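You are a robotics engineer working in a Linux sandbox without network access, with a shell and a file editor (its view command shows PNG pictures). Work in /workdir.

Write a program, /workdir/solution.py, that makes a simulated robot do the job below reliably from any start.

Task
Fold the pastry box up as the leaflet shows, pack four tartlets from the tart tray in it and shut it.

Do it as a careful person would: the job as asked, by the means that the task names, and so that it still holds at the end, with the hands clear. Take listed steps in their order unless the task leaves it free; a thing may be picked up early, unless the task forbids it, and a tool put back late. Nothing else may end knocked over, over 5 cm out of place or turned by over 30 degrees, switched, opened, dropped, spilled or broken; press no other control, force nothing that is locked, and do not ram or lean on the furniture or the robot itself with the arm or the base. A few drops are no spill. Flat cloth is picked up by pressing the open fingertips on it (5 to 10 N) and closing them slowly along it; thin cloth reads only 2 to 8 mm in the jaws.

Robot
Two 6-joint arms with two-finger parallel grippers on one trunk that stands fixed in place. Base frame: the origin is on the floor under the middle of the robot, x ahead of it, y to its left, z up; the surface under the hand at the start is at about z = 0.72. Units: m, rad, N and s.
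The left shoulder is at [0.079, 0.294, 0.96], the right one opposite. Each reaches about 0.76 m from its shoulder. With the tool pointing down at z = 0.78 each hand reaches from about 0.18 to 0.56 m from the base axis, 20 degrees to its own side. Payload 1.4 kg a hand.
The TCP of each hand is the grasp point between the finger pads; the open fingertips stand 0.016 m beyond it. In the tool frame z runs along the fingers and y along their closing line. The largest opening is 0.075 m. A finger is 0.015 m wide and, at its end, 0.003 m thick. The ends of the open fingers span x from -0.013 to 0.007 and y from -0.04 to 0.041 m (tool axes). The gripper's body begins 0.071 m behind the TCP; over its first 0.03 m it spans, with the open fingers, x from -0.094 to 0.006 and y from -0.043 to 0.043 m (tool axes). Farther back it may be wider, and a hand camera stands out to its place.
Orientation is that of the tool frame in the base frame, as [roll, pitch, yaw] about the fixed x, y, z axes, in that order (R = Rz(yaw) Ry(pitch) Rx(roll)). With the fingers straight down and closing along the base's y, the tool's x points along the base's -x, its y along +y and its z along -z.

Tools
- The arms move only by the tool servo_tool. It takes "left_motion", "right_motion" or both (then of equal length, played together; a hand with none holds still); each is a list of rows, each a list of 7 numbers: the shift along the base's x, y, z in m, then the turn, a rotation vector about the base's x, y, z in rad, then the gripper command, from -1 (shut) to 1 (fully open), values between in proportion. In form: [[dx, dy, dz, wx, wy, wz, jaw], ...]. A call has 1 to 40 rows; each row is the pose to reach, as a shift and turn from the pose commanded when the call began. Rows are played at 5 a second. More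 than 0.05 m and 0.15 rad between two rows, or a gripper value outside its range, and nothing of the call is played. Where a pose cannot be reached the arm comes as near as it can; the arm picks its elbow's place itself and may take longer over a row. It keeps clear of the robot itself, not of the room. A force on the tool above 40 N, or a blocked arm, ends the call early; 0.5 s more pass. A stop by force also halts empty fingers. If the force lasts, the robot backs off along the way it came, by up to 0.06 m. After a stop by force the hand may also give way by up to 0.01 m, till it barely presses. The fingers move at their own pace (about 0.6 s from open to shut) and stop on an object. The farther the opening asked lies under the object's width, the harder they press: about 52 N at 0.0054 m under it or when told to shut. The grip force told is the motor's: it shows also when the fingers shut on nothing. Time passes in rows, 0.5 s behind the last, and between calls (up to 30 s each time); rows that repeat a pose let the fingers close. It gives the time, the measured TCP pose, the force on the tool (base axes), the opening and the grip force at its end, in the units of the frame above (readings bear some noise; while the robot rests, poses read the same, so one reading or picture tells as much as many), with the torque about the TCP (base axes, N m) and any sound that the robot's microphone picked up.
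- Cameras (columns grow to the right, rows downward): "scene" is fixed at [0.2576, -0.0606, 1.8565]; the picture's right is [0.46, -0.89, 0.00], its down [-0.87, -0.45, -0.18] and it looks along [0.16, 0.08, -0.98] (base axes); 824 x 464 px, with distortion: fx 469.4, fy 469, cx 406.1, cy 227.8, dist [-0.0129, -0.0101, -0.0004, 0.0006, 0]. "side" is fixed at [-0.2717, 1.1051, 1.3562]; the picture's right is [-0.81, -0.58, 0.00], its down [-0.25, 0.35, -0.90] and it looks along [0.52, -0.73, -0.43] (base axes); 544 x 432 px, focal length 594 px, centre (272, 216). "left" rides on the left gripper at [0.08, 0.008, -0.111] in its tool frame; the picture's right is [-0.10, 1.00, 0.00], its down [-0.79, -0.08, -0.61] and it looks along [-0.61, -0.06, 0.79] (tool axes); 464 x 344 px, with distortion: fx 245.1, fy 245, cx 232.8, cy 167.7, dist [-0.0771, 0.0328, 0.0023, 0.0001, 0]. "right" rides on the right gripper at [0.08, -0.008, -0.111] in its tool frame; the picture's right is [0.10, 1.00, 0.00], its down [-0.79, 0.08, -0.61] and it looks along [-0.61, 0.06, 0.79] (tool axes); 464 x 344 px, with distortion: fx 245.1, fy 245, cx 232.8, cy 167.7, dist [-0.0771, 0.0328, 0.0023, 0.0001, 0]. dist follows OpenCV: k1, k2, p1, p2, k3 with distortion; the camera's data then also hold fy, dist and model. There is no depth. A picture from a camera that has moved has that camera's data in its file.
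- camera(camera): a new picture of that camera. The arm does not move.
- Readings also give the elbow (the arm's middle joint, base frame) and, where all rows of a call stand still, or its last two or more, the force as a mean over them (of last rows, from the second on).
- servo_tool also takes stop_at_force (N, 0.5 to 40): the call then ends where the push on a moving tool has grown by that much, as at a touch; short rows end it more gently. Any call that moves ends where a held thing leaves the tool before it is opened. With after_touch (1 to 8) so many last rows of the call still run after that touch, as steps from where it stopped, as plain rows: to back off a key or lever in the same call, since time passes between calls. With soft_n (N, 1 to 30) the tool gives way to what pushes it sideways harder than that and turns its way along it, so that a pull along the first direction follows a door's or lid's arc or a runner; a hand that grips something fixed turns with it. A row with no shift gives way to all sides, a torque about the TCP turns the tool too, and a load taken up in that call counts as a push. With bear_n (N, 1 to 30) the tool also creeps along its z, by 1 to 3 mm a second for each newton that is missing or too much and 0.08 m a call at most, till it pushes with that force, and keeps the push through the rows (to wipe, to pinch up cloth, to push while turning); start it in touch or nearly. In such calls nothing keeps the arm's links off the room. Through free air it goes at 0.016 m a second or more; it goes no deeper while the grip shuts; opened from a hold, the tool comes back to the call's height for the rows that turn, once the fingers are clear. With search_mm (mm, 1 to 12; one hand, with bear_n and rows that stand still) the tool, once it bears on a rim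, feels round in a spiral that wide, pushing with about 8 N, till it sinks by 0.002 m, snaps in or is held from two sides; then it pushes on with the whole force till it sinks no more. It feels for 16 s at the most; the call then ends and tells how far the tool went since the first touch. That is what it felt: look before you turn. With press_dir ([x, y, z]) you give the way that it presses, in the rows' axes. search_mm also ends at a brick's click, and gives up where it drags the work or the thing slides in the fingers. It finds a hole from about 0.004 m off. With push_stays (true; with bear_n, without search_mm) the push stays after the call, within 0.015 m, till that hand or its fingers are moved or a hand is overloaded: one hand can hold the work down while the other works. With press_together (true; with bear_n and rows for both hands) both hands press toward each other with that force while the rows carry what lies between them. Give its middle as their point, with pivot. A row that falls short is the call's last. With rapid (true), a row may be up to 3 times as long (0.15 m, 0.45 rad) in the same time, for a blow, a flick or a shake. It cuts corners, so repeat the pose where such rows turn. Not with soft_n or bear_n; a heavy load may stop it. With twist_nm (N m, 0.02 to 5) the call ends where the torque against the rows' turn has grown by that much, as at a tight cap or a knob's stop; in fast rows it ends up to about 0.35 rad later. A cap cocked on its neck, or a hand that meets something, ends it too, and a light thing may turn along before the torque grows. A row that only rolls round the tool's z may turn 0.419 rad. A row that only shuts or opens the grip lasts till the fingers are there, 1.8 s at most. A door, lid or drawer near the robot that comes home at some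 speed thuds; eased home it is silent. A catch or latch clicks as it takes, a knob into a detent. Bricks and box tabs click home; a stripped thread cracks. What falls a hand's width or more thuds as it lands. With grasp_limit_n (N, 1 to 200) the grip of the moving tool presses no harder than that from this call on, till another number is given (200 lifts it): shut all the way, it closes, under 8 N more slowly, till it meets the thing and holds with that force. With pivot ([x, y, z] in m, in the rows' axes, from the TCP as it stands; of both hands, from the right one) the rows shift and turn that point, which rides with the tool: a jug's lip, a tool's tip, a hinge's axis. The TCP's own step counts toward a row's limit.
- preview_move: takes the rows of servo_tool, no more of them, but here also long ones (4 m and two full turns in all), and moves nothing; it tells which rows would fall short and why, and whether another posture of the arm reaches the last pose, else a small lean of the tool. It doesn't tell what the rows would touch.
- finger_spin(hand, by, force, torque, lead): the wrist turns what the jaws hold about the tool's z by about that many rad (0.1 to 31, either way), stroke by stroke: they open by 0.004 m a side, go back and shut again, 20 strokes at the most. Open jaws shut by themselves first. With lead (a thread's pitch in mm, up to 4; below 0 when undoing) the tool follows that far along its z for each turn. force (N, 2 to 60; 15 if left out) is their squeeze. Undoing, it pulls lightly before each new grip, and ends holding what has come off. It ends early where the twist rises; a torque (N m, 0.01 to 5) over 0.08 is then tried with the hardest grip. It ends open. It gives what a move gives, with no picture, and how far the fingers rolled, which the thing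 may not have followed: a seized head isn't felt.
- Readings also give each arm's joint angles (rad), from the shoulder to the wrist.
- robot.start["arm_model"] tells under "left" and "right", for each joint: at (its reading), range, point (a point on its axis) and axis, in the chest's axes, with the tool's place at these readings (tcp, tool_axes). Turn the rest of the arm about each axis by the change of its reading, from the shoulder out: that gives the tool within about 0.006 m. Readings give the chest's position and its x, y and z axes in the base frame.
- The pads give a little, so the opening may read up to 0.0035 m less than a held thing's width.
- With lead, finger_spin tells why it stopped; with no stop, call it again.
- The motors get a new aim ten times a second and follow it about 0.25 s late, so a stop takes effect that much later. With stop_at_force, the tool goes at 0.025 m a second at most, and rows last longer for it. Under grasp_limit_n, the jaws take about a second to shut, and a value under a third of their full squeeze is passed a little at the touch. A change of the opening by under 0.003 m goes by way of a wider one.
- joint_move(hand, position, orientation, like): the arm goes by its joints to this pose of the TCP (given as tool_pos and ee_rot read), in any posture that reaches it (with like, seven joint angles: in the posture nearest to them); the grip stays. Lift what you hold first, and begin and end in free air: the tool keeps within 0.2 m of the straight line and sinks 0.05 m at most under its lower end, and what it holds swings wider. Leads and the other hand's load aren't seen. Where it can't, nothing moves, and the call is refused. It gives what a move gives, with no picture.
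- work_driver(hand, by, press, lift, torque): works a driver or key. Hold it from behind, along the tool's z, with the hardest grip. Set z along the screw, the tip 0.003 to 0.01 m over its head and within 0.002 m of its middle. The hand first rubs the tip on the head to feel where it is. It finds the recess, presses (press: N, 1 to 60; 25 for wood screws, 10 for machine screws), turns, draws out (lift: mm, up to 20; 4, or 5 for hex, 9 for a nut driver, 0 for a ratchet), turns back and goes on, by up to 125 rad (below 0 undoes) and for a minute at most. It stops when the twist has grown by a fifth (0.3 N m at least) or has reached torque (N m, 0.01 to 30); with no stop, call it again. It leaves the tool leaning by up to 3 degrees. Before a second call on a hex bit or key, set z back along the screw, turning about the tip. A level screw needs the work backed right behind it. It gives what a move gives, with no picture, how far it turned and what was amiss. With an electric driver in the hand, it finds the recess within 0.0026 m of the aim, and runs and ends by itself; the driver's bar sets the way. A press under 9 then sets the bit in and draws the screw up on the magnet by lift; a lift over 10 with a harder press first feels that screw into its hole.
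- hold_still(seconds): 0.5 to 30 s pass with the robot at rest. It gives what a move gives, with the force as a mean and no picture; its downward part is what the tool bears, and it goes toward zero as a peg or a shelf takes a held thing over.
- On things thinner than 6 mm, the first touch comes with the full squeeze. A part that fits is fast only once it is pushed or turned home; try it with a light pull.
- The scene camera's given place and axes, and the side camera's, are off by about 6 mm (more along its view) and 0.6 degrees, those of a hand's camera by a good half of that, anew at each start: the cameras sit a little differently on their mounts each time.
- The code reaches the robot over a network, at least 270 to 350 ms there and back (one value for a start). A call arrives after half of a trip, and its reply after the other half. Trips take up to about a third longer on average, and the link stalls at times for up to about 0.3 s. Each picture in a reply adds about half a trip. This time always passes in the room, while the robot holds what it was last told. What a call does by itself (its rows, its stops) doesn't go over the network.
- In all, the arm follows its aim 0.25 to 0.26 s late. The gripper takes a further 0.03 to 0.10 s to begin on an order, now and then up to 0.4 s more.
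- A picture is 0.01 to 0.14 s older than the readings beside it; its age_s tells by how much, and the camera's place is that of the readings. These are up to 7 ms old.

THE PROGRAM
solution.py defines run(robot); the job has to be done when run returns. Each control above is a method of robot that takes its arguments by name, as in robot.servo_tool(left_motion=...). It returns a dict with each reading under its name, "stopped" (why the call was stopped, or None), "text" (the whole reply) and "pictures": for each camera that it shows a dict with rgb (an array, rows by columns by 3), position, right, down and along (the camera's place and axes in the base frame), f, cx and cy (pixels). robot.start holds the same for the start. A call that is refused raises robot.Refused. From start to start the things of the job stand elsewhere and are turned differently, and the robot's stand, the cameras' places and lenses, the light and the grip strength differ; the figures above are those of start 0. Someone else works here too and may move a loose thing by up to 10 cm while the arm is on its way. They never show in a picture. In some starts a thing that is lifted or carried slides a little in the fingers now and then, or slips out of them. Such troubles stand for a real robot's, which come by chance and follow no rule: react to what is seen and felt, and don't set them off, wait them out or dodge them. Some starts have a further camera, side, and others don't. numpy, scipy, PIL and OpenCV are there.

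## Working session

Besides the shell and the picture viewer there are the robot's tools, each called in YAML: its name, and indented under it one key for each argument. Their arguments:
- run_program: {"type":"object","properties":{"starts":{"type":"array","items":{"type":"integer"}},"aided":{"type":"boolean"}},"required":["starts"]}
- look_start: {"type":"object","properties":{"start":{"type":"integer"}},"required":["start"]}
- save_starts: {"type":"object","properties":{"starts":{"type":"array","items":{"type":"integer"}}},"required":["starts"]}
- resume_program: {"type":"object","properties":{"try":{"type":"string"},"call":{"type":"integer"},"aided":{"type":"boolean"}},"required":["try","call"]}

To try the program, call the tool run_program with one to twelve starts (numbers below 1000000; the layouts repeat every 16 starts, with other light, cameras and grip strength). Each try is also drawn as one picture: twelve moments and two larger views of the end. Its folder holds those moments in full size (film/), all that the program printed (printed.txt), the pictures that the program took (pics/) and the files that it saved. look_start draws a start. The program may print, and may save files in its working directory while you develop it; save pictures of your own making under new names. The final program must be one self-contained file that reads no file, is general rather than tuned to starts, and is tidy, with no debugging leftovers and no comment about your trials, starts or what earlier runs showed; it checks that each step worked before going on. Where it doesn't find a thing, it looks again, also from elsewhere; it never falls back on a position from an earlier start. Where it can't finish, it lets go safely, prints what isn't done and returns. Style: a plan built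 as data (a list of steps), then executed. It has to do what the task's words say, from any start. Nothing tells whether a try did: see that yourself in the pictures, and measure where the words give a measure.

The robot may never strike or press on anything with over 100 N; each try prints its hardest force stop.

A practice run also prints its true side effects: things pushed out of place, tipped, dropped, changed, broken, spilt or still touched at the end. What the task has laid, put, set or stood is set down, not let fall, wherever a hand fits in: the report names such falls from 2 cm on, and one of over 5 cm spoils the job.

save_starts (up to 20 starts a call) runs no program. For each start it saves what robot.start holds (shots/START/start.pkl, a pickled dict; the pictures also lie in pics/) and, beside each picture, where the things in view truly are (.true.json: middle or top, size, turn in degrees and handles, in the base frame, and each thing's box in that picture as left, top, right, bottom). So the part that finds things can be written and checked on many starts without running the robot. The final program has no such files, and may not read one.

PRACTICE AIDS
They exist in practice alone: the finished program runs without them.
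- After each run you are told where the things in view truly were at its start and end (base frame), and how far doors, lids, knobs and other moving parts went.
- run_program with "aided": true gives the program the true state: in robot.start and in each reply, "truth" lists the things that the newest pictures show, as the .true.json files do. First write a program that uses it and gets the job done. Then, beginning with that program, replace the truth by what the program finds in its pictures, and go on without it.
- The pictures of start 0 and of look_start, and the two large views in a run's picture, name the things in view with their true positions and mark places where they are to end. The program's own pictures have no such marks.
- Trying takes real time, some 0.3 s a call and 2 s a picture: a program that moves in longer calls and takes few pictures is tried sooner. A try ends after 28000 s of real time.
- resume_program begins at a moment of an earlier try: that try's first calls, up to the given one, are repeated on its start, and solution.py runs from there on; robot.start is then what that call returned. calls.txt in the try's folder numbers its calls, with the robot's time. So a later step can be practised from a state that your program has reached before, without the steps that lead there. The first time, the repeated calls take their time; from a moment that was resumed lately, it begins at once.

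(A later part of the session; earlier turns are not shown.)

```bash
cd /workdir && sed -n 420,800p steps.py
```

```text
    def raise_side(self, side, ear, place, then):
        place, then = self.off_tray(place, 18), self.off_tray(then, 18)
        for _ in range(6):
            if self.belief[ear] < 17:
                self.pinch_up(ear)
            elif abs(self.belief["box"][2] - place[2]) > 50:
                self.turn_round(ear, place)
            elif self.belief[side] < 40:
                self.lever_up(side, ear, place, then)

    def holds(self, hand):
        """Whether a hand that was told to shut has card between its fingers."""
        return self.opening(hand) > 0.8

    def check_hold(self, hand):
        """Back out if the card is not between the fingers."""
        if not self.holds(hand):
            pose, self.holder = self.pose(hand), None if self.holder == hand else self.holder
            self.move(80, **{hand: [pose @ shift(z=-50)]})
            raise Failed("the card is not in the fingers")

    def bend(self, name, peaks, firsts, depth, seconds, place=None):
        """Clamp a raised flap at some depth from its crease, turn it to a peak and hold it there to take a set."""
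        _, point, axis, _ = PANELS[name]
        place = place and self.off_tray(place)
        out, start = np.degrees(np.arctan2(axis[0], -axis[1])), self.belief[name]

        def held(angle, flip, pitch, along):
            at = point + depth * np.array([cos(out), sin(out)]) + along * np.array(axis)
            return grip(self.frames(**{name: angle}), name, at, out + pitch, flip) @ shift(-2)

        def path(peak, first, *how):
            near = held(first, *how)
            wide = near @ shift(y=-how[0] * 18 * sin(first - start))
            return [(wide @ shift(z=-45), 46), (wide, 46), (near, 0), near] + [
                held(angle, *how) for angle in np.linspace(first, peak, 5)[1:]]
        hand, peak, *how = self.choose(path, [
            (hand, peak, max(start, first), flip, pitch, along) for peak in peaks for first in firsts
            for pitch in (0, 15, -15, 30, -30, 45, -45) for along in (0, -40, 40) for hand in HANDS for flip in (1, -1)], 2)
        self.travel(hand, path(peak, *how)[0][0], 46, over=50)
        self.inspect(hand)
        legs = path(peak, *how)
        self.move(60, **{hand: legs[:4]})
        dbg(self, "clamped", hand)  # DEV
        self.check_hold(hand)
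        self.move(80, **{hand: legs[4:]})
        self.wait(seconds)
        dbg(self, "turned", hand)  # DEV
        self.check_hold(hand)
        rest = held(kept(peak), *how[1:])
        self.move(100, **{hand: [held((peak + kept(peak)) / 2, *how[1:]), rest]})
        if place is not None:
            self.carry(hand, place)
        self.move(100, **{hand: [(rest, 30), rest, rest @ shift(z=-70 + depth)]})
        for ear in (ear for ear in CREASES if PANELS[ear][0] == name):
            self.belief.expect(ear, 0, 6)
        self.inspect(hand, {name: kept(peak)})

    def hold(self, hand, at, force=14):
        """Pin the bottom of the box with shut fingers."""
        if self.holder == hand:
            return
        self.let_go()

        def path(heading, lean, aside):
            pose = self.leaning(hand, [*at, CARD][:3], heading, lean, aside)
            return [Leg(shift(z=60) @ pose, 0), shift(z=3) @ pose, Leg(pose, 0, (0, 0, -force))]
        own = (90 if hand == "left" else 270) - self.belief["box"][2]
        aside = (own - self.bearing(hand, at) + 180) % 360 - 180
        _, *how = self.choose(path, [(hand, own + (90 if hand == "left" else -90), lean, part * aside)
                                     for lean in (30, 38, 45) for part in (1, 0.5, 0)])
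        self.travel(hand, path(*how)[0].pose, 0)
        self.inspect(hand)
        self.move(80, **{hand: path(*how)[1:]})
        self.holder = hand
        dbg(self, "pinned", hand)  # DEV

    def hold_front(self, place, hand="right"):
        """Clamp the locked front wall, take the box to a place, and hold it down there."""
        def path(x, pitch, flip):
            pose = shift(y=3.5) @ grip(self.frames(), "FW", (x, -110), pitch - 90, flip) @ shift(-2)
            return [(shift(z=55) @ pose, 30), (pose, 30), (pose, 0), pose, Leg(about(pose[:3, 3], x=-3) @ pose, 0, (0, 0, -6))]
        if self.holder == hand:
            pressing = self.goal[hand]
            if np.allclose(place, self.target, atol=5):
                return
        else:
            self.let_go()
            _, *how = self.choose(path, [(hand, x, pitch, flip) for pitch in (0, -15, -30) for x in (0, -25) for flip in (1, -1)],
                                  place=place)
            self.travel(hand, *path(*how)[0], over=70)
            self.inspect(hand)
            self.settle(hand)
            *legs, pressing = path(*how)
            self.move(60, **{hand: legs[1:]}, grasp_limit_n=25)
            dbg(self, "clamped", hand)  # DEV
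            self.check_hold(hand)
            self.move(60, **{hand: [pressing]})
            self.holder = hand
        self.park(other(hand))
        self.move(60, **{hand: [pressing.pose]})
        self.carry(hand, place)
        self.settle(hand)
        self.move(60, **{hand: [pressing]})
        dbg(self, "holding", hand)  # DEV
        self.check_hold(hand)

    def let_go(self):
        """The hand that holds the box down, if there is one, lets go of it."""
        hand, self.holder = self.holder, None
        if hand:
            pose, jaw = self.goal[hand].pose, max(self.jaw[hand], 40 * self.holds(hand))
            self.move(80, **{hand: [pose, (pose, jaw), pose, shift(z=70) @ pose]})

    def sweep(self, hand, name, place, options, peak, force, seconds, gap):
        """Push a flap round its crease with a finger, and hold it there so that it takes a set.

        place(angle, gap, *option) is the leg that brings the finger to the flap, or near it, at that angle.
        """
        def path(*how):
            def pressing(angle):
                push = force * max(angle - start + 20, KEPT * angle) / 70
                return place(angle, 0, *how)._replace(push=push * self.frames(**{name: angle})[NAMES.index(name)][:3, 2])

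            def above(leg):
                return leg._replace(pose=shift(z=55 - apply(leg.pose, leg.point)[2]) @ leg.pose)
            start = self.belief[name]
            first, last = place(start, 11, *how), place(KEPT_HELD * peak, 10, *how)
            back = [place(angle, 0, *how) for angle in np.linspace(peak, KEPT_HELD * peak, 4)[1:]]
            return [above(first), first, *map(pressing, np.linspace(start, peak, 2 + int((peak - start) / 15)))], [
                *back, last, above(last)]
        _, *how = self.choose(lambda *how: path(*how)[0], [(hand, *option) for option in options], 5, lambda _, *how: gap(path(*how)[0]))
        self.travel(hand, *path(*how)[0][0][:2], over=55)
        self.inspect(hand)
        there, back = path(*how)
        self.move(90, **{hand: there[:2]})
        self.move(50, **{hand: there[2:]})
        dbg(self, "swept", hand)  # DEV
        self.settle(hand, within=2)
        self.wait(seconds)
        dbg(self, "held", hand)  # DEV
        self.move(120, **{hand: back})
        self.inspect(hand, {name: KEPT_HELD * peak}, {name: self.belief[name]})

    def fold_ear(self, hand, ear, goal):
        s, e = np.sign(PANELS[ear][3][1])

        def place(angle, gap, heading, lean):
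            frames = self.frames(**{ear: angle})
            at = apply(frames[NAMES.index(ear)], (s * 98, e * 117, 0))
            return Leg(touch(frames, ear, self.leaning(hand, [*at[:2], 16], heading + s * e * (angle - 70) / 2, lean), SHUT_FINGERS, gap), 0)

        def gap(legs):
            return min(card_gap(self.frames(), apply(leg.pose, SHUT_FINGERS), [PANELS[ear][0]]).min() for leg in legs[2:]) - 6
        toward = np.degrees(np.arctan2(-e * cos(70), s * sin(70)))
        options = [(toward + turned, lean) for lean in (0, 10, 20, 30) for turned in (0, 25, -25, 50, -50, 75, -75, 100, -100)]
        self.hold(other(hand), (0, -45 if e > 0 else 40))
        self.sweep(hand, ear, place, options, goal / KEPT_HELD, 1.3, 4, gap)

    def tip_over(self, wall, place):
        """Clamp a side and tip the box over the crease of its front or back wall, so that the table bends the wall."""
        self.let_go()
        e, place = np.sign(PANELS[wall][1][1]), self.off_tray(place)

        def tipped(angle):
            return about((0, e * 86.5, CARD / 2), x=-e * angle)

        def path(peak, side, flip, pitch, y):
            s = np.sign(PANELS[side][1][0])
            near = grip(self.frames(), side, (s * 93, y), 90 - s * (90 + pitch), flip) @ shift(-2)
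            crease = apply(inverse(near), (s * 60, e * 86.5, 0))
            return [(shift(z=45) @ near, 30), (near, 30), (near, 0), near] + [
                Leg(shift(y=-e * min(angle, 32) / 4) @ tipped(angle) @ near, 0, (0, 0, -4), crease) for angle in np.linspace(0, peak, 6)]

        def gap(hand, peak, *how):
            return min(self.clearance(hand, leg.pose, tipped(angle) @ self.frames(**{wall: angle}))
                       for leg, angle in zip(path(peak, *how)[5:], np.linspace(0, peak, 6)[1:]))
        hand, *how = self.choose(path, [(hand, peak, side, flip, -e * pitch, -e * y) for peak in (80, 72, 64, 56) for y in (0, 50)
                                        for pitch in (30, 15, 0) for side in ("LS", "RS") for hand in HANDS for flip in (1, -1)], 2, gap, place)
        self.travel(hand, path(*how)[0][0], 30, over=50)
        self.inspect(hand)
        legs = path(*how)
        self.move(60, **{hand: legs[:4]})
        dbg(self, "clamped", hand)  # DEV
        self.check_hold(hand)
        self.carry(hand, place)
        self.check_hold(hand)
        self.move(80, **{hand: legs[4:]})
        self.wait(5)
        dbg(self, "tipped", hand)  # DEV
        self.check_hold(hand)
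        self.move(80, **{hand: legs[:2:-1]})
        dbg(self, "back", hand)  # DEV
        self.move(100, **{hand: [legs[1], legs[1], legs[0]]})
        self.inspect(hand, {wall: 29}, {wall: 0, "WT" if wall == "FW" else "LID": 20})

    def curl_front(self, place):
        """Clamp the inner wall and the wall top together, and bend them up from the front wall, which bears on the table."""
        self.let_go()
        shy = 2.5

        def at(x, pitch):
            return x, PANELS["WT"][1][1] - shy - 3 * abs(sin(pitch))

        def held(angle, wall, x, pitch, flip):
            return grip(self.frames(FW=wall, WT=angle - wall - 2, IW=2), "IW", at(x, pitch), pitch - 90, flip) @ shift(-2)

        def turning(peak, ahead):
            wall = self.belief["FW"]
            first = wall + self.belief["WT"] + ahead
            return [(angle, np.interp(angle, [wall + 15, max(75, first + 30)], [wall, 0])) for angle in np.linspace(first, peak, 7)]

        def path(peak, ahead, *how):
            near = held(*turning(peak, ahead)[0], *how)
            flap = grip(self.frames(), "IW", at(*how[:2]), -90, 1)
            wide = shift(*apply(flap, finger(0, 0)) - apply(near, finger(0, 0))) @ near
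            return [(wide @ shift(z=-60), 30), (wide, 30), (wide, 0), near] + [
                Leg(held(angle, wall, *how), 0, (0, 0, -np.interp(angle, [45, 90], [0, 7]))) for angle, wall in turning(peak, ahead)[1:]]

        def gap(hand, peak, ahead, *how):
            pose, walls = held(peak, 0, *how), ["RS", "LS", "RFE", "LFE"]
            return min(card_gap(self.frames(), apply(pose, SHUT_FINGERS), walls).min(), self.clearance(hand, pose, self.frames(), walls))
        hand, peak, ahead, *how = self.choose(path, [
            (hand, peak, ahead, x, pitch, flip) for peak in (125, 118, 110) for ahead in (0, 10, 20)
            for pitch, x in ((0, -10), (0, 10), (-15, 0), (15, 0), (-30, 12), (30, -12), (-40, 20), (40, -20))
            for hand in HANDS for flip in (1, -1)], 2, gap)
        self.travel(hand, path(peak, ahead, *how)[0][0], 30, over=70)
        for _ in range(3):
            self.inspect(hand)
            legs = path(peak, ahead, *how)
            self.move(60, **{hand: legs[:2]})
            self.settle(hand, within=0.8)
            dbg(self, "around", hand)  # DEV
            self.move(60, **{hand: legs[2:4]})
            dbg(self, "clamped", hand)  # DEV
            self.check_hold(hand)
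            self.move(80, **{hand: legs[4:7]})
            dbg(self, "half", hand)  # DEV
            if apply(self.pose(hand), finger(0, 0))[2] < 22:
                break
            if self.mock: break  # DEV
            self.move(80, **{hand: [*legs[5:2:-1], legs[1], legs[1], legs[0]]})
            self.belief.loosen("FW", 8)
            shy += 2.5
        else:
            raise Failed("the wall top does not bend")
        self.move(80, **{hand: legs[7:]})
        dbg(self, "turned", hand)  # DEV
        self.wait(6)
        dbg(self, "held", hand)  # DEV
        self.check_hold(hand)
        rest = held(kept(peak) + 25, 25, *how)
        self.move(80, **{hand: [held(peak - 15, 5, *how), rest]})
        dbg(self, "back", hand)  # DEV
        curled = {"FW": 18, "WT": kept(peak) - 6, "IW": 5}
        for name, angle in curled.items():
            self.belief.expect(name, angle, 10)
        place = self.off_tray(place)
        if np.hypot(*(self.belief["box"] - place)[:2]) > 20:
            self.carry(hand, place)
        self.move(100, **{hand: [(rest, 24), rest, rest @ shift(z=-60)]})
        self.inspect(hand, curled)

    def roll_front(self, place):
        if self.relocated and not self.clicks:
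            self.survey("right", (0, -90), *UNLOCKED)
        if not self.clicks:
            if self.belief["WT"] < 45 and self.angle("FW+WT+IW") < 100:
                self.curl_front(place)
            self.hold("left", (0, 35), 26)
            self.lock_front("right")
        if not self.clicks:
            raise Failed("the tabs did not click")
        for name, angle in LOCKED.items():
            self.belief.expect(name, angle, 1.5)

    def lock_front(self, hand):
        """Raise the front wall with one finger, tip its curled end over the ears with the other, and squeeze it home."""
        def leg(y, z, lean, jaw, push, heading, pitch):
            tip = finger(-1 if heading == 180 else 1, jaw, -1.5)
            return Leg(shift(0, y, z) @ turn(x=lean) @ tool([0, 0, 0], heading, 0, pitch, tip), jaw, (0, *push), tip)

        def behind(angle):
            wall = self.frames(FW=angle)[NAMES.index("FW")]
            at = apply(wall, (0, -124.5, 0)) + (0, 5.4, -5.9) if angle < 48 else apply(wall, (0, -116.5, 0))
            return at[1], max(4, at[2])

        def rising(*how):
            start = self.belief["FW"]
            y, z = behind(start)
            return [leg(y - 62, z + 60, 42, 62, (0, 0), *how), leg(y - 9, z, 42, 62, (0, 0), *how)] + [
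                leg(*behind(a), 42, 62, (a - start) / 22 * np.array([sin(a), cos(a)]), *how) for a in np.linspace(start, 82, 8)]

        def tipping(y, *how):
            return [leg(y, 31, *row, *how) for row in TIPPING]

        def height():
            return apply(self.pose(hand), self.goal[hand].point)[2]

        def follow(legs, limit=20):
            self.move(50, **{hand: legs})
            self.settle(hand, within=2, limit=limit)
            dbg(self, f"aim {f0(apply(legs[-1].pose, legs[-1].point)[1:])} has {f0(apply(self.pose(hand), legs[-1].point))}", hand)  # DEV

        def tip(y, presses):
            """With the wall still leaning out, so that the ears are not dragged in under it. Returns whether it went down."""
            *legs, lower, lowest = tipping(y, *how)
            for stage in legs, [lower], [lowest]:
                if height() > 24:
                    follow(stage, 8 if stage[0] is lowest else 14)
            for press in presses:
                if height() < 14:
                    break
                low = height() < 25
                self.trim[hand] *= not low
                step = leg(-92, 12, 0, 30, (0, -3), *how) if low else leg(y + 1, 26, 0, 35, (-1 - press / 6, -press), *how)
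                self.move(50, **{hand: [step, step]})
                dbg(self, f"press {press} has {f0(apply(self.pose(hand), step.point))}", hand)  # DEV
            return height() < 25
        _, *how = self.choose(lambda *how: rising(*how) + tipping(-96, *how), [
            (hand, heading, pitch) for heading in (180, 0) for pitch in (0, 10, -10, 20, -20, 30, -30)], 4)
        self.travel(hand, rising(*how)[0].pose, 62, over=75)
        self.inspect(hand)
        self.clicks += self.mock  # DEV
        _, near, *legs = rising(*how)
        for stage in [near], legs[:4], legs[4:]:
            follow(stage)
        self.wait(6)
        for y, presses in (-96, (7, 9, 11, 13, 15)), (-99, (7, 9, 11, 13, 15)), (-102, (7, 10, 13, 16, 19, 22, 22)):
            if tip(y, presses):
                self.squeeze_home(hand, lambda z, push: leg(-88.5, z, 0, 10, push, *how))
                break
            self.trim[hand] *= 0
            self.move(60, **{hand: [leg(y - 6, 30, 20, 50, (0, 0), *how), leg(y - 6, 28, 42, 62, (0, 0), *how)]})
        self.move(80, **{hand: [(self.goal[hand].pose, 45), leg(-100, 80, 0, 45, (0, 0), *how)]})
        self.inspect(hand, *[LOCKED] if self.clicks else UNLOCKED)

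    def squeeze_home(self, hand, leg):
        """Squeeze the doubled wall, and slide down it with eased fingers, till its tabs click into the bottom."""
        def at(z, jaw, push=(0, 0)):
            return leg(z, push)._replace(jaw=jaw)
        self.trim[hand] *= 0
        for jaw in (9, 8.4, 9.6, 9, 7.8, 10.2):
            self.move(40, **{hand: [at(20, 0)] * 5})
            dbg(self, "squeezed", hand)  # DEV
            if not self.clicks:
                self.move(40, **{hand: [at(20, jaw)] * 3 + [at(8, jaw, (0, -12))] * 4})
                dbg(self, "slid", hand)  # DEV
            if self.clicks:
                return
            self.move(60, **{hand: [at(8, 20), at(24, 20)]})

    def turn_flap(self, name, panel, grips, peaks, aheads=(0,), lifts=((0, 0),), hand="left"):
        """Clamp a panel that stands free, and turn it round a crease to a peak; the lid is lifted or lowered to suit."""
        def shape(angle, lift):
            return self.frames(**{"BW": self.belief["BW"] + lift, name: angle})

        def held(angle, lift, x, y, back, flip):
            return grip(shape(angle, lift), panel, (x, y), back, flip) @ shift(-2)

        def path(peak, ahead, first, last, *how):
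            start = self.belief[name]
            near = held(start + ahead, first, *how)
            wide = shift(*apply(held(start, 0, *how), finger(0, 0)) - apply(near, finger(0, 0))) @ near
            return [(wide @ shift(z=-45), 36), (wide, 36), (wide, 0), wide, near] + [
                held(*turned, *how) for turned in np.linspace((start + ahead, first), (peak, last), 7)[1:]]

        def gap(_, peak, ahead, first, last, *how):
            return 9 if card_gap(shape(peak, last), apply(held(peak, last, *how), SHUT_FINGERS), ["LID"]).min() > -1 else -9
        _, peak, ahead, first, last, *how = self.choose(path, [
            (hand, peak, ahead, *lift, *how) for peak in peaks for ahead in aheads for lift in lifts for how in grips], 3, gap)
        outside = path(peak, ahead, first, last, *how)[0][0]
        self.travel(hand, outside, 36)
        self.inspect(hand)
        legs = path(peak, ahead, first, last, *how)
        self.move(60, **{hand: legs[:2]})
        self.settle(hand)
        self.move(60, **{hand: [legs[2]] * 2 + legs[3:4]})
        dbg(self, "clamped", hand)  # DEV
        self.check_hold(hand)
        self.move(80, **{hand: legs[4:]})
```

```bash
cd /workdir && sed -n 800,1137p steps.py
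```

```text
        self.move(80, **{hand: legs[4:]})
        dbg(self, "turned", hand)  # DEV
        self.settle(hand, within=2)
        self.wait(10 if peak >= peaks[2] else 3)
        dbg(self, "held", hand)  # DEV
        self.check_hold(hand)
        *back, rest = [held(*turned, *how) for turned in np.linspace((peak, last), (kept(peak), 0), 4)[1:]]
        self.move(100, **{hand: [*back, rest]})
        dbg(self, "back", hand)  # DEV
        self.move(100, **{hand: [(rest, 24), rest, rest @ shift(z=-45)]})
        self.belief.loosen("BW", 4)
        self.inspect(hand, {name: kept(peak)})

    def height(self):
        return on_panels(self.frames(), RIM_PANEL, RIM_POINT)[:, 2].max()

    def raise_lid(self, place):
        self.hold_front(self.off_tray(place))
        self.turn_flap("BW", "TUCK", [(x, 296, 90 + pitch, flip) for pitch in (0, 15, -15, 30) for x in (0, -30, 30)
                                      for flip in (1, -1)], (100, 92, 86), (0, 15))

    def fold_wing(self, wing, place):
        self.hold_front(self.off_tray(place))
        s = np.sign(PANELS[wing][1][0])
        grips = [(s * 98, 259, 90 - s * out, flip * s) for out, flip in ((30, -1), (15, -1), (45, -1), (45, 1), (60, 1), (0, -1), (-10, -1))]
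        for _ in range(3):
            if self.belief[wing] < 84:
                self.turn_flap(wing, wing, grips, (150, 146, 142, 135, 124, 112, 100), (0, 15), ((0, 0), (10, 20), (20, 25)))

    def fold_tuck(self, place):
        self.hold_front(self.off_tray(place))
        self.turn_flap("TUCK", "TUCK", [(x, 299, 90 + pitch, flip) for pitch in (0, 20, -20, 40, -40) for x in (0, -30, 30)
                                        for flip in (1, -1)], (104, 100, 96), (0, 15), ((0, 0), (0, -10), (0, -20)))

    def bring_to_tray(self, place):
        self.hold_front(self.off_tray(place, 16, (-0.4, 1, 0)))
        self.let_go()

    def tartlets(self, camera):
        """The tartlets that a camera sees, in the box frame."""
        view = self.view(camera)
        keepview(self, view)  # DEV
        return [apply(inverse(self.belief.box()), [*at, TABLE])[:2] for at in find_tartlets(view, self.belief.eye(view))]

    def count_tartlets(self, hand="right"):
        """Find the tartlets that are in the box and those that are not; a hand looks for any that the scene hides."""
        self.park(hand)
        known = self.tartlets("scene")
        for spot in [*[self.belief["box"][:2]] * (self.target is not None), *self.loose, *LOOKOUTS[hand]]:
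            at = self.in_box(standing(*spot, 0))[:2, 3]
            if len(known) < 4 and all(np.linalg.norm(at - old) > 30 for old in known):
                self.hover(hand, at, 140)
                known += [at for at in self.tartlets(hand) if all(np.linalg.norm(at - old) > 45 for old in known)]
        self.packed = [at for at in known if abs(at).max() < 85]
        self.loose = [apply(self.belief.box(), [*at, 0])[:2] for at in known if abs(at).max() >= 85]
        print("tartlets", [f0(a) for a in self.packed], [f0(a) for a in self.loose])  # DEV

    def pack(self, count):
        misses = 0
        for _ in range(2 * count):
            self.survey("right", (0, 0))
            self.count_tartlets()
            if len(self.packed) >= count or not self.loose:
                break
            misses = 0 if self.pack_one(20 - 7 * (misses % 2)) else misses + 1
            if self.mock: return  # DEV
        if len(self.packed) < count:
            raise Failed(f"{len(self.packed)} tartlets are in the box")

    def pack_one(self, depth, hand="right"):
        """Take the farthest loose tartlet and set it down in a free corner of the box. Returns whether it was carried."""
        def held(at, height, tilt, turned):
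            return tool([*at, height], self.bearing(hand, at) + turned, 0, tilt, PADS)

        def room(pose, opening, others):
            points = apply(pose, np.r_[finger_points(1, opening), finger_points(-1, opening)])
            return min(card_gap(self.frames(), points, CREASES).min(), self.clearance(hand, pose, self.frames()), *(
                np.maximum(np.linalg.norm(points[:, :2] - at, axis=1) - 27, points[:, 2] - 22).min() for at in others))

        def best(at, tilt, opening, others):
            def merit(turned):
                poses = [held(at, height, tilt, turned) for height in (20, 66)]
                return min(self.slack(hand, poses), room(poses[0], opening, others), 6) - abs(turned) / 100
            return max((merit(turned), turned) for turned in range(-90, 91, 15) if abs(turned * tilt) <= 1200)

        def free(slot):
            return min([58, *(np.linalg.norm(slot - at) for at in packed)]) + np.linalg.norm(slot - home) / 100

        def carries():
            if self.mock: return True  # DEV
            return 40 < self.opening(hand) < 62
        home, packed = self.in_box(shift(*shoulder(hand)))[:2, 3], self.packed
        *others, at = sorted((self.in_box(standing(*at, 0))[:2, 3] for at in self.loose), key=lambda at: np.linalg.norm(at - home))
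        slot = max(SLOTS, key=free)
        if free(slot) < 56:
            slot = max((np.array(at, float) for at in itertools.product(range(-45, 46, 9), range(-41, 50, 9))), key=free)
        picks = {tilt: best(at, tilt, 74, others) for tilt in range(0, 51, 5)}
        puts = {tilt: best(slot, tilt, 64, packed) for tilt in range(0, 46, 5)}
        tilt, lean = max(((a, b) for a in picks for b in puts if abs(a - b) <= 10),
                         key=lambda ab: min(picks[ab[0]][0], puts[ab[1]][0]) - ab[0] / 50 - abs(ab[0] - ab[1]) / 3)
        pick, put = picks[tilt][1], puts[lean][1]
        print("choose", f0(at), f0(slot), tilt, lean, pick, put, f"{picks[tilt][0]:.0f} {puts[lean][0]:.0f}")  # DEV
        self.travel(hand, held(at, 66, tilt, pick), 75, over=70)
        for _ in range(3):
            near = min(self.tartlets(hand), key=lambda found: np.linalg.norm(found - at), default=None)
            if self.mock: near = at  # DEV
            if near is None or np.linalg.norm(near - at) > 45:
                return False
            dbg(self, f"tart {f0(near)} was {f0(at)} true {true_tart(self, near)}", hand, pt=PADS)  # DEV
            at, moved = near, np.linalg.norm(near - at)
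            if moved < 12:
                break
            self.move(**{hand: [held(at, 66, tilt, pick)] * 2})
        self.move(100, **{hand: [held(at, 42, tilt, pick)]})
        self.settle(hand)
        self.move(50, **{hand: [held(at, depth, tilt, pick)] * 2})
        dbg(self, "around", hand)  # DEV
        self.move(50, **{hand: [(held(at, depth, tilt, pick), 0)] * 8}, grasp_limit_n=6)
        dbg(self, f"gripped {true_tart(self, at)}", hand)  # DEV
        if carries():
            self.move(100, **{hand: [held(at, 64, tilt, pick), held(slot, 64, lean, put)]})
            self.settle(hand)
            dbg(self, f"over {true_tart(self, slot)}", hand)  # DEV
        if not carries():
            self.move(60, **{hand: [(self.pose(hand), 70), shift(z=50) @ self.pose(hand)]})
            return False
        down = held(slot, 19, lean, put)
        self.move(50, **{hand: [down, Leg(down, None, (0, 0, -1)), Leg(down, None, (0, 0, -1))]})
        self.settle(hand)
        dbg(self, f"down {true_tart(self, slot)}", hand)  # DEV
        self.move(50, **{hand: [(down, 64)] * 4 + [held(slot, 75, lean, put)]})
        dbg(self, f"left {true_tart(self, slot)}", hand)  # DEV
        return True

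    def lid_at(self, angle, **angles):
        """The panels with the lid pushed on to an angle from the table: the back wall yields first."""
        wall = np.interp(angle, [min(self.angle("BW+LID"), 105), 110], [self.belief["BW"], 90])
        return self.frames(BW=wall, LID=angle - wall, **angles)

    def prop(self, hand, y, jaw, stances, push=0.0):
        """Set the fingertips on the table before a wall, as a stop for the box."""
        def path(heading, lean, aside):
            pose, out = turn(y=-aside) @ turn(x=lean) @ tool([0, 0, 0], heading), np.sign(y)
            points = apply(pose, np.r_[finger_points(1, jaw), finger_points(-1, jaw)])
            low = points[points[:, 2] < 38 + points[:, 2].min()]
            pose = shift(0, y - out * (out * low[:, 1]).min(), -low[:, 2].min()) @ pose
            return [(shift(0, 12 * out, 60) @ pose, jaw), shift(0, 9 * out, 6) @ pose, Leg(shift(z=4) @ pose, jaw, (0, push / 2, 0)),
                    Leg(pose, jaw, (0, push / 2, -14)), Leg(pose, jaw, (0, push, -14))]

        def gap(_, *how):
            return min(self.clearance(hand, path(*how)[3].pose, self.lid_at(angle)) for angle in (130, 145, 160)) - 5
        _, *how = self.choose(path, [(hand, *stance) for stance in stances], gap=gap)
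        self.travel(hand, *path(*how)[0])
        self.inspect(hand)
        self.move(80, **{hand: path(*how)[1:3]})
        self.settle(hand)
        self.move(50, **{hand: path(*how)[3:]})
        self.holder = hand
        dbg(self, "propped", hand)  # DEV

    def lower_lid(self, hand="left"):
        """Push the lid over from behind with shut fingers, and keep it nearly shut."""
        def leg(angle, gap, heading, pitch):
            frames = self.lid_at(angle)
            lid, along = frames[NAMES.index("LID")], np.interp(angle, [115, 150], [145, 72])
            pose = shift(*apply(lid, (0, 123.5 + along, 0))) @ turn(x=-40) @ tool([0, 0, 0], heading, 0, pitch)
            return Leg(touch(frames, "LID", pose, SHUT_FINGERS, gap), 0, min(1, (angle - start) / 40) * 130 / along * lid[:3, 2])

        def path(*how):
            behind = leg(start, 12, *how)
            return [behind.pose @ shift(z=-45), behind, *(leg(angle, 0, *how) for angle in np.linspace(start, 160, 12))]
        start = min(self.angle("BW+LID"), 150)
        _, *how = self.choose(path, [(hand, heading, pitch) for pitch in (0, 10, -10, 20, -20, 30, -30) for heading in (180, 0)], 4)
        self.travel(hand, path(*how)[0], 0)
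        self.inspect(hand)
        self.move(70, **{hand: path(*how)[1:]})
        self.settle(hand, within=2)
        dbg(self, "pushed", *HANDS)  # DEV
        self.belief.expect("BW", 90, 2)
        self.belief.expect("LID", 70, 5)

    def fork(self, lift, ahead, below, clear, push, heading, pitch):
        """The leg for two open fingers: one lies on the lid, which stands open by lift, and the other hangs over its front.

        The front fingertip is ahead of the flap's crease and below the lid's face; the hand is rolled by clear to
        lift the other finger off, and it pushes along the lid and into it.
        """
        lid, tip = self.frames(BW=90, LID=90 - lift)[NAMES.index("LID")], finger(-1 if heading == 180 else 1, 75, -1.5)
        lean = np.degrees(np.arcsin(below / 75)) + clear - lift
        return Leg(shift(*apply(lid, (0, 286 + ahead, below))) @ turn(x=lean) @ tool([0, 0, 0], heading, 0, pitch, tip), 75,
                   lid[:3, :3] @ (0, -push[0], push[1]), tip)

    def before_flap(self, gap, force, *how):
        bend = self.belief["TUCK"]
        return self.fork(17, 29 * cos(bend) - 2 + 1.1 * gap, 29 * sin(bend) + 7.5, 0, (force, 1), *how)

    def take_lid(self, hand="right"):
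        """Take the lid over with open fingers: one lies on it, the other stands before its flap. Returns the hand's stance."""
        def path(*how):
            on = self.before_flap(5, 0, *how)
            return [shift(0, -4, 35) @ on.pose, on]
        self.holder = None
        _, *how = self.choose(lambda *how: path(*how) + [self.fork(*row, *how) for row in TUCKING], [
            (hand, heading, pitch) for heading in (180, 0) for pitch in (0, 10, -10, 20, -20, 30, -30)], 4)
        self.holder = other(hand)
        pose = self.goal[hand].pose
        self.move(80, **{hand: [pose, shift(0, -25, 50) @ pose]})
        self.travel(hand, path(*how)[0], 75)
        self.inspect(hand, {"LID": 70})
        self.move(50, **{hand: path(*how)})
        self.settle(hand)
        dbg(self, "forked", *HANDS)  # DEV
        pose, self.holder = self.goal[other(hand)].pose, hand
        self.move(80, **{other(hand): [pose @ shift(z=-50)]})
        return how

    def tuck_in(self, how, hand="right"):
        """Bend the lid's flap in, steer it behind the front wall and press the lid down."""
        self.inspect(hand, {"LID": 73})
        self.move(40, **{hand: [self.before_flap(-1, 2, *how)]})
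        dbg(self, f"touch {f0(apply(self.pose(hand), self.goal[hand].point)[1:])} for {f0(apply(self.goal[hand].pose, self.goal[hand].point)[1:])}", hand)  # DEV
        for k, row in enumerate(TUCKING):
            leg = self.fork(*row, *how)
            self.move(50, **{hand: [leg]})
            dbg(self, f"raw {f0(apply(self.pose(hand), leg.point)[1:])}")  # DEV
            if k not in (0, 3, 5):
                self.settle(hand, within=1.5, limit=10 if k < 7 else 5)
            if k in (2, 4, 7):
                self.trim[hand] *= 0
            if k in (1, 4): self.view(hand)  # DEV
            dbg(self, f"aim {f0(apply(leg.pose, leg.point)[1:])} has {f0(apply(self.pose(hand), leg.point)[1:])} left {f0(self.lag('left')[:3])}", hand)  # DEV
        self.holder, prop = None, self.goal[other(hand)].pose
        self.move(60, **{hand: [leg.pose, shift(0, -15, 80) @ leg.pose], other(hand): [prop, shift(0, 30, 70) @ prop]})

    def shut(self):
        self.prop("right", -90, 0, [(heading, lean, aside) for aside in (0, 15) for lean in (45, 38, 52) for heading in (180, 150, 210)])
        self.lower_lid()
        how = self.take_lid()
        self.prop("left", 82, 70, [(90, -26, 0)], -3)
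        self.tuck_in(how)
        self.belief.expect("LID", 66, 10)
        self.park("left")
        self.wait(8)
        self.hover("right", (0, -60), 150)
        self.inspect("right", {"BW": 87, "LID": 93, "TUCK": 85}, {"BW": 80, "LID": 66, "TUCK": 64})

    def angle(self, creases):
        """The sum of the angles of creases, given as "A+B"."""
        return sum(self.belief[name] for name in creases.split("+"))

    def put_back(self):
        """Take the box back to where it is meant to be, if it has been moved."""
        if self.target is None or self.holder or self.angle("BW+LID") > 100:
            return
        off = self.belief["box"] - self.target
        if np.hypot(*off[:2]) > 35:
            if self.packed:
                self.hold_front(self.target)
                self.let_go()
            else:
                self.slide(self.target)

    def do(self, step):
        """Try a step till its creases have their angles; after a failed try the box is searched for anew."""
        def reached():
            return all(self.angle(creases) >= least for creases, least in step.goal.items())
        for attempt in range(step.tries):
            self.relocated = attempt > 0
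            try:
                if self.relocated:
                    for name in {name for creases in step.goal for name in creases.split("+")}:
                        self.belief.loosen(name, 15)
                    self.belief.loosen("BW", self.belief["BW"] / 4)
                    self.locate()
                    self.survey("left", (0, 0))
                    if step.goal and reached():
                        return
                self.put_back()
                step.action(self, *step.arguments)
                if reached():
                    return
                reason = "the fold did not stay"
            except (Failed, self.robot.Refused) as failure:
                reason = str(failure)
            print("  !!", self.robot.n, step.name, "failed:", reason[:100])  # DEV
        raise Failed(reason)

    def clear_hands(self):
        self.let_go()
        for hand in HANDS:
            try:
                self.park(hand)
            except (Failed, self.robot.Refused) as failure:
                print(f"The {hand} hand is not back at its place: {failure}")


# ------------------------------------------------------------------ the plan
# A goal gives the least angles that creases must have after the step. A place is the box's x, y and turn.

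Step = namedtuple("Step", "name action arguments goal tries", defaults=((), {}, 4))
PLAN = [
    Step("find the blank and the tray", Job.find_things),
    Step("learn how the left arm is off", Job.calibrate, ["left"]),
    Step("slide the blank between the arms", Job.place_blank, [(380, 175)]),
    Step("learn how the right arm is off", Job.calibrate, ["right"]),
    Step("raise the right side", Job.raise_side, ["RS", "RBE", (385, 175, 10), (385, 175, -5)], {"RS": 38}),
    Step("raise the left side", Job.raise_side, ["LS", "LBE", (385, 175, -5), (385, 165, 0)], {"LS": 38}),
    Step("set the right side upright", Job.bend, ["RS", (147, 143, 139), (76, 84), 14, 10], {"RS": 70}),
    Step("set the left side upright", Job.bend, ["LS", (147, 143, 139), (76, 84), 14, 10, (385, 165, 0)], {"LS": 70}),
    Step("fold the left back ear in", Job.fold_ear, ["left", "LBE", 80], {"LBE": 60}),
    Step("fold the right back ear in", Job.fold_ear, ["left", "RBE", 80], {"RBE": 60}),
    Step("fold the left front ear in", Job.fold_ear, ["right", "LFE", 70], {"LFE": 52}),
    Step("fold the right front ear in", Job.fold_ear, ["right", "RFE", 70], {"RFE": 52}),
    Step("raise the front wall", Job.tip_over, ["FW", (385, 165, -14)], {"FW": 12}),
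    Step("roll the inner wall over the ears and lock it", Job.roll_front, [(385, 165, -14)]),
    Step("raise the back wall", Job.tip_over, ["BW", (370, 170, 4)], {"BW": 15}),
    Step("raise the lid", Job.raise_lid, [(385, 175, 20)], {"BW": 30}),
    Step("fold the right wing in", Job.fold_wing, ["RW", (385, 175, 20)], {"RW": 76}),
    Step("fold the left wing in", Job.fold_wing, ["LW", (395, 175, 5)], {"LW": 76}),
    Step("fold the lid's flap in", Job.fold_tuck, [(395, 175, 5)], {"TUCK": 45}),
    Step("bring the box to the tray", Job.bring_to_tray, [(385, 80, 0)]),
    Step("pack four tartlets", Job.pack, [4]),
    Step("shut the lid", Job.shut, [], {"BW+LID": 170}),
]


def run(robot):
    job = Job(robot)
    job = begin(robot, Job)  # DEV
    for k, step in enumerate(PLAN):
        if not job.step <= k <= job.last: continue  # DEV
        try:
            job.do(step)
        except Failed as failure:
            print(f"Could not {step.name}: {failure}. Not done: " + "; ".join(step.name for step in PLAN[k:]) + ".")
            break
        finished(job, k, step)  # DEV
    job.clear_hands()
```

```bash
cd /workdir && grep -n "def lock_front" -A62 old/steps_v13.py | cut -c1-170; cat sg.sh; cat dev.py | head -120
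```

```text
690:    def lock_front(self, hand):
691-        """Raise the front wall with one finger, tip its curled end over the ears with the other, and squeeze it home."""
692-        def leg(y, z, lean, jaw, push, heading, pitch):
693-            tip = finger(-1 if heading == 180 else 1, jaw, -1.5)
694-            return Leg(shift(0, y, z) @ turn(x=lean) @ tool([0, 0, 0], heading, 0, pitch, tip), jaw, (0, *push), tip)
695-
696-        def behind(angle):
697-            wall = self.frames(FW=angle)[NAMES.index("FW")]
698-            at = apply(wall, (0, -124.5, 0)) + (0, 5.4, -5.9) if angle < 48 else apply(wall, (0, -116.5, 0))
699-            return at[1], max(4, at[2])
700-
701-        def paths(*how):
702-            start = self.belief["FW"]
703-            y, z = behind(start)
704-            rising = [(*behind(a), 42, 62, (a - start) / 22 * np.array([sin(a), cos(a)])) for a in np.linspace(start, 84, 8)]
705-            return [[leg(*row, *how) for row in rows] for rows in [
706-                [(y - 62, z + 60, 42, 62, (0, 0))], [(y - 9, z, 42, 62, (0, 0))], rising[:4], rising[4:],
707-                [(-91, 31, 56, 62, (3, 0)), (-91, 31, 56, 46, (3, 0)), (-91, 31, 40, 42, (1, -3))], [(-91, 31, 22, 38, (-1.5, -6))],
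708-                [(-91, 30, 5, 36, (-2, -7))]]]
709-
710-        def height():
711-            return apply(self.pose(hand), step.point)[2]
712-        _, *how = self.choose(lambda *how: sum(paths(*how), []), [
713-            (hand, heading, pitch) for pitch in (0, 10, -10, 20, -20, 30, -30) for heading in (180, 0)], 4)
714-        self.travel(hand, paths(*how)[0][0].pose, 62, over=75)
715-        self.inspect(hand)
716-        self.clicks += self.mock  # DEV
717-        for k, (*legs, step) in enumerate(paths(*how)[1:]):
718-            self.move(50, **{hand: [*legs, step]})
719-            if k == 2:
720-                self.wait(8)
721-            if k < 4 or height() > 27:
722-                self.settle(hand, within=2, limit=20 if k < 4 else 8)
723-            dbg(self, f"aim {f0(apply(step.pose, step.point)[1:])} has {f0(apply(self.pose(hand), step.point))}", hand)  # DEV
724-        for press in (7, 9, 11, 13, 16, 19, 22):
725-            low = height() < 25
726-            self.trim[hand] *= not low
727-            step = leg(-90, 12, 0, 29, (0, -3), *how) if low else leg(-90, 26, 0, 34, (-1 - press / 8, -press), *how)
728-            self.move(50, **{hand: [step, step]})
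729-            dbg(self, f"press {press} has {f0(apply(self.pose(hand), step.point))}", hand)  # DEV
730-            if height() < 14:
731-                self.squeeze_home(hand, lambda z, push: leg(-88.5, z, 0, 10, push, *how))
732-                break
733-        self.move(80, **{hand: [leg(-94, 20, 0, 45, (0, 0), *how), leg(-100, 80, 0, 45, (0, 0), *how)]})
734-        self.inspect(hand, *[LOCKED] if self.clicks else UNLOCKED)
735-
736-    def squeeze_home(self, hand, leg):
737-        """Squeeze the doubled wall, and slide down it with eased fingers, till its tabs click into the bottom."""
738-        self.trim[hand] *= 0
739-        for _ in range(8):
740-            self.move(40, **{hand: [leg(12, (0, 0))._replace(jaw=0)] * 5})
741-            dbg(self, "squeezed", hand)  # DEV
742-            if not self.clicks:
743-                self.move(40, **{hand: [leg(12, (0, 0))._replace(jaw=10.5)] * 3 + [leg(5, (-1, -2))._replace(jaw=10.5)] * 8})
744-                dbg(self, "eased", hand)  # DEV
745-            if not self.clicks:
746-                self.move(40, **{hand: [leg(5, (-1, -2))._replace(jaw=14)] * 12})
747-                dbg(self, "opened", hand)  # DEV
748-            if self.clicks:
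749-                break
750-
751-    def turn_flap(self, name, panel, grips, peaks, aheads=(0,), lifts=((0, 0),), hand="left"):
752-        """Clamp a panel that stands free, and turn it round a crease to a peak; the lid is lifted or lowered to suit."""
#!/bin/bash
# sg.sh RUN STARTS FROM_STEP TO_STEP [width]: the log between two steps
for s in ${2//,/ }; do d=runs/$(printf %03d $((10#$1)))_start$s; [ -f $d/all.txt ] || continue; echo "--- $s"; awk -v a="== step $(($3-1)) " -v b="== step $4 " -v z=$3 'BEGIN{f=(z==0)} index($0,a)==1{f=1;next} f{print} index($0,b)==1{f=0}' $d/all.txt | sed -E 's/ +/ /g; s/ t0( |$)/ /; s/(-?[0-9]+)\.[0-9]( |$)/\1 /g; s/ ('"${DROP:-ZZ}"')-?[0-9]+//g; s/ (l|r) ([-0-9]+) ([-0-9]+) ([-0-9]+) F/ \1 \2 \3 \4 F/; s/ +/ /g' | { [ -n "$NOBOX" ] && sed -E 's/\| box [-0-9]+ [-0-9]+ [-0-9]+ y[-0-9]+//' || cat; } | grep -E "${PAT:-.}" | head -${N:-400} | cut -c1-${5:-140}; done
import pickle,os,glob,re
from core import *
np.set_printoptions(precision=1,suppress=True,linewidth=220)
SH={'left side':'LS','right side':'RS','left front ear':'LFE','right front ear':'RFE','left back ear':'LBE','right back ear':'RBE','front wall':'FW','wall top':'WT','inner wall':'IW','back wall':'BW','lid':'LID','left lid wing':'LW','right lid wing':'RW','lid flap':'TUCK'}
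f1=lambda v:' '.join('%.1f'%x for x in v)
f0=lambda v:' '.join('%.0f'%x for x in v)
LOG=[]; TRAY0=[]
import builtins
_print=builtins.print
ONLY=[]
SHOW=[None]   # None: all; else only the lines that start with one of these
def _log(*a,**k):
    t=' '.join(map(str,a))
    if k.get('file'): return _print(*a,**k)
    if os.getcwd()!='/workdir':
        with open('all.txt','a') as f: f.write(t+'\n')
    if SHOW[0] is None or t.startswith(SHOW[0]): _print(t)
builtins.print=_log
def truth(c):
    ang={}; box=None
    for t in c.reply.get('truth') or []:
        if t['name']=='pastry box': box=t
        elif 'now' in t and 'pastry' in t['name']: k=t['name'][11:]; ang[SH.get(k,k)]=t['now']
    return box,ang
def say(c,tag,*hands,pt=None):
    box,ang=truth(c); s=tag
    for h in hands:
        p=finger(0,0) if pt is None else pt
        LOG.append((h,c.aim[h],c.reading(h),c.reply[h+'_contact_force'],c.reply[h+'_ft_torque'],tag)); pickle.dump(LOG,open('log.pkl','wb'))
        s+=f" | {h[0]} {f1(apply(c.pose(h),p))} F {f0(c.force(h))} w{c.opening(h):.1f}"
        if c.reply[h+'_grip_force']>1.5: s+=f" g{c.reply[h+'_grip_force']:.0f}"
    if box: s+=f" | box {f0(apply(inverse(c.belief.box()),1000*np.array(box['centre'])))} y{(box['yaw']-c.belief['box'][2]+180)%360-180:.0f} t{box['tilt']:.0f}"
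    s+=' '+' '.join(f'{k}{ang[k]:.0f}' for k in CREASES if abs(ang.get(k,0))>0.9 and (not ONLY or k in ONLY))
    for t in c.reply.get('truth') or []:
        if t['name']=='tart tray':
            p=1000*np.array(t['centre'][:2])
            if TRAY0 and np.linalg.norm(p-TRAY0[0])>2: print('  !! tray moved',f0(p-TRAY0[0]))
            if not TRAY0 or np.linalg.norm(p-TRAY0[0])>2: TRAY0[:]=[p]
    snd=[l for l in c.reply['text'].split('\n') if not l.startswith(('left_','right_','time_s','chest','left joints','right joints','Pictures','pictures'))]
    snd=' '.join(l for l in snd if not l.startswith(('stops so far','taken','stopped'))).replace('approached as far as the arm can','').replace('; the commanded pose is now the measured one','')
    print(s,snd[:110])
    if 'out of reach' in c.reply['text'] and not getattr(c,'lax',0): raise SystemExit
def from_truth(c,box=True,spread=(8,8,3)):
    b,ang=truth(c)
    if box and b: c.belief.expect('box',[b['centre'][0]*1e3,b['centre'][1]*1e3,b['yaw']],spread)
    for k,v in ang.items(): c.belief.expect(k,v,0.3 if abs(v)<1 else 1)
def draw(c,view,name,sc=2):
    im=view.rgb[:,:,::-1]; im=(255*np.clip(im/np.percentile(im,99.5),0,1)**0.75).astype(np.uint8); im=cv2.resize(im,None,fx=sc,fy=sc,interpolation=cv2.INTER_CUBIC)
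    F=inverse(c.belief.eye(view))@c.belief.panels()
    for p in view.pixels(on_panels(F,RIM_PANEL,RIM_POINT+[0,0,1.5])):
        if abs(p).max()<2000: cv2.circle(im,tuple(((p+.5)*sc-.5).round().astype(int)),1,(255,0,0),-1)
    cv2.imwrite(name+'.jpg',im,[1,85])
def look(c,h,wide=False,quiet=False):
    v=c.view(h); a=apply(c.pose(h),finger(0,0)) if h in HANDS else np.zeros(3)
    s=c.belief.see_box(v,wide)
    if not quiet: print('  look',h,'%.2f'%s,c.belief.debug['found'],'innov',f1(apply(c.pose(h),finger(0,0))-a) if h in HANDS else '','box',c.belief['box'])
    return v
def save(c,key): pickle.dump((c.belief.x,c.belief.cov,c.mounts,c.trim,c.aim,c.jaw,c.goal),open(f'{key}.pkl','wb'))
def load(c,key,aim=True):
    f=sorted(glob.glob(f'/workdir/runs/*/{key}.pkl'))[-1]; d=pickle.load(open(f,'rb')); c.belief.x,c.belief.cov,c.mounts=d[:3]
    if aim: c.trim,c.aim,c.jaw,c.goal=d[3:]
def natural(c,h,p):
    d=apply(inverse(c.belief.box()),shoulder(h))-p
    return np.degrees(np.arctan2(d[1],d[0]))
def reachable(c,h,p,heading,need=4):
    "least outward lean"
    a=natural(c,h,np.array(p,float))
    for lean in range(0,50,5):
        T=shift(*p)@turn(-lean*sin(a),lean*cos(a),0)@tool([0,0,0],heading)
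        if margin(h,c.belief.box()@T)>need: break
    return T
def park(c,h):
    return inverse(c.belief.box())@tool([300,400 if h=='left' else -330,900],180)
def calibrate(c):
    from_truth(c)
    c.move(right=[(park(c,'right'),75)])
    for h,views in (('left',[([0,0,150],180),([0,60,110],110),([0,-60,90],215),([-30,-40,50],150)]),('right',[([0,0,150],215),([0,-60,90],265),([0,-70,90],160),([20,-70,50],215)])):
        got=False
        for i,(p,head) in enumerate(views):
            T=reachable(c,h,p,head)
            c.move(**{h:[(T,75),T,T]},speed=200); v=c.view(h)
            if not got: got=c.belief.see_fingers(v,c.opening(h))
            a=apply(c.pose(h),finger(0,0)); s=c.belief.see_box(v,wide=i<2)
            print('cal',h[0],'%.2f'%s,c.belief.debug['found'],'innov',f1(apply(c.pose(h),finger(0,0))-a),got,'lag',c.lag(h))
        c.move(**{h:[park(c,h)]},speed=200)

def leaning(c,h,p,heading,lean,point=finger(0,0)):
    a=natural(c,h,np.array(p,float))
    return shift(*p)@turn(-lean*sin(a),lean*cos(a),0)@tool([0,0,0],heading,point=point)

_y=np.load('/workdir/col.npy')
def balls(h,T,j):
    F=list(links(h,joints(h,T)[0])); F[-1]=T; x=_y; P=[];R=[]
    def add(k,a,b,r,n,r2=None):
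        u=np.linspace(0,1,n)[:,None]; P.append(apply(F[k],(1-u)*np.array(a)+u*np.array(b))); R.append(r+u[:,0]*((r if r2 is None else r2)-r))
    for s in(-1,1): add(4,[0,s*(j/2+3),8],[-40,s*(j/2+25),-55],8,4,8)
    add(4,[x[8],-50,-85],[x[8],50,-85],8,4)
    add(4,[x[12],-x[13],x[14]],[x[12],x[13],x[14]],x[15],4)
    add(4,[-44,0,x[16]],[-44,0,x[17]],x[18],3)
    add(4,[x[19],0,x[20]],[x[21],0,x[22]],x[23],3,x[24])
    add(2,[x[25],0,x[26]],[x[27],0,x[28]],x[29],3,x[30])
    add(1,[30,0,50],[225,0,62],45,6,30)
    return np.concatenate(P),np.concatenate(R)
def arm_gap2(A,B,ja=0,jb=0):
    P,R=balls('left',A,ja);Q,S=balls('right',B,jb); return (np.linalg.norm(P[:,None]-Q,axis=2)-R[:,None]-S).min()
def body_gap(h,T,j=0):
    P,R=balls(h,T,j); q=np.abs(P-[-200,0,788])-[364,450,88]
    return (np.linalg.norm(np.maximum(q,0),axis=1)+np.minimum(q.max(1),0)-R).min()

# ---- harness
class Counted:
    def __init__(s,robot,n): s.r=robot; s.n=n; s.start=robot.start; s.Refused=robot.Refused
    def __getattr__(s,k):
        f=getattr(s.r,k)
        def g(**kw):
            s.n+=1; r=f(**kw)
            if r.get('stopped'): print('  !!',s.n,r['stopped'][:90])
            for l in r.get('text','').split('\n'):
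                if re.search('sound|click|heard|thud|crack',l,re.I): print('  !!',s.n,l[:120])
            return r
```

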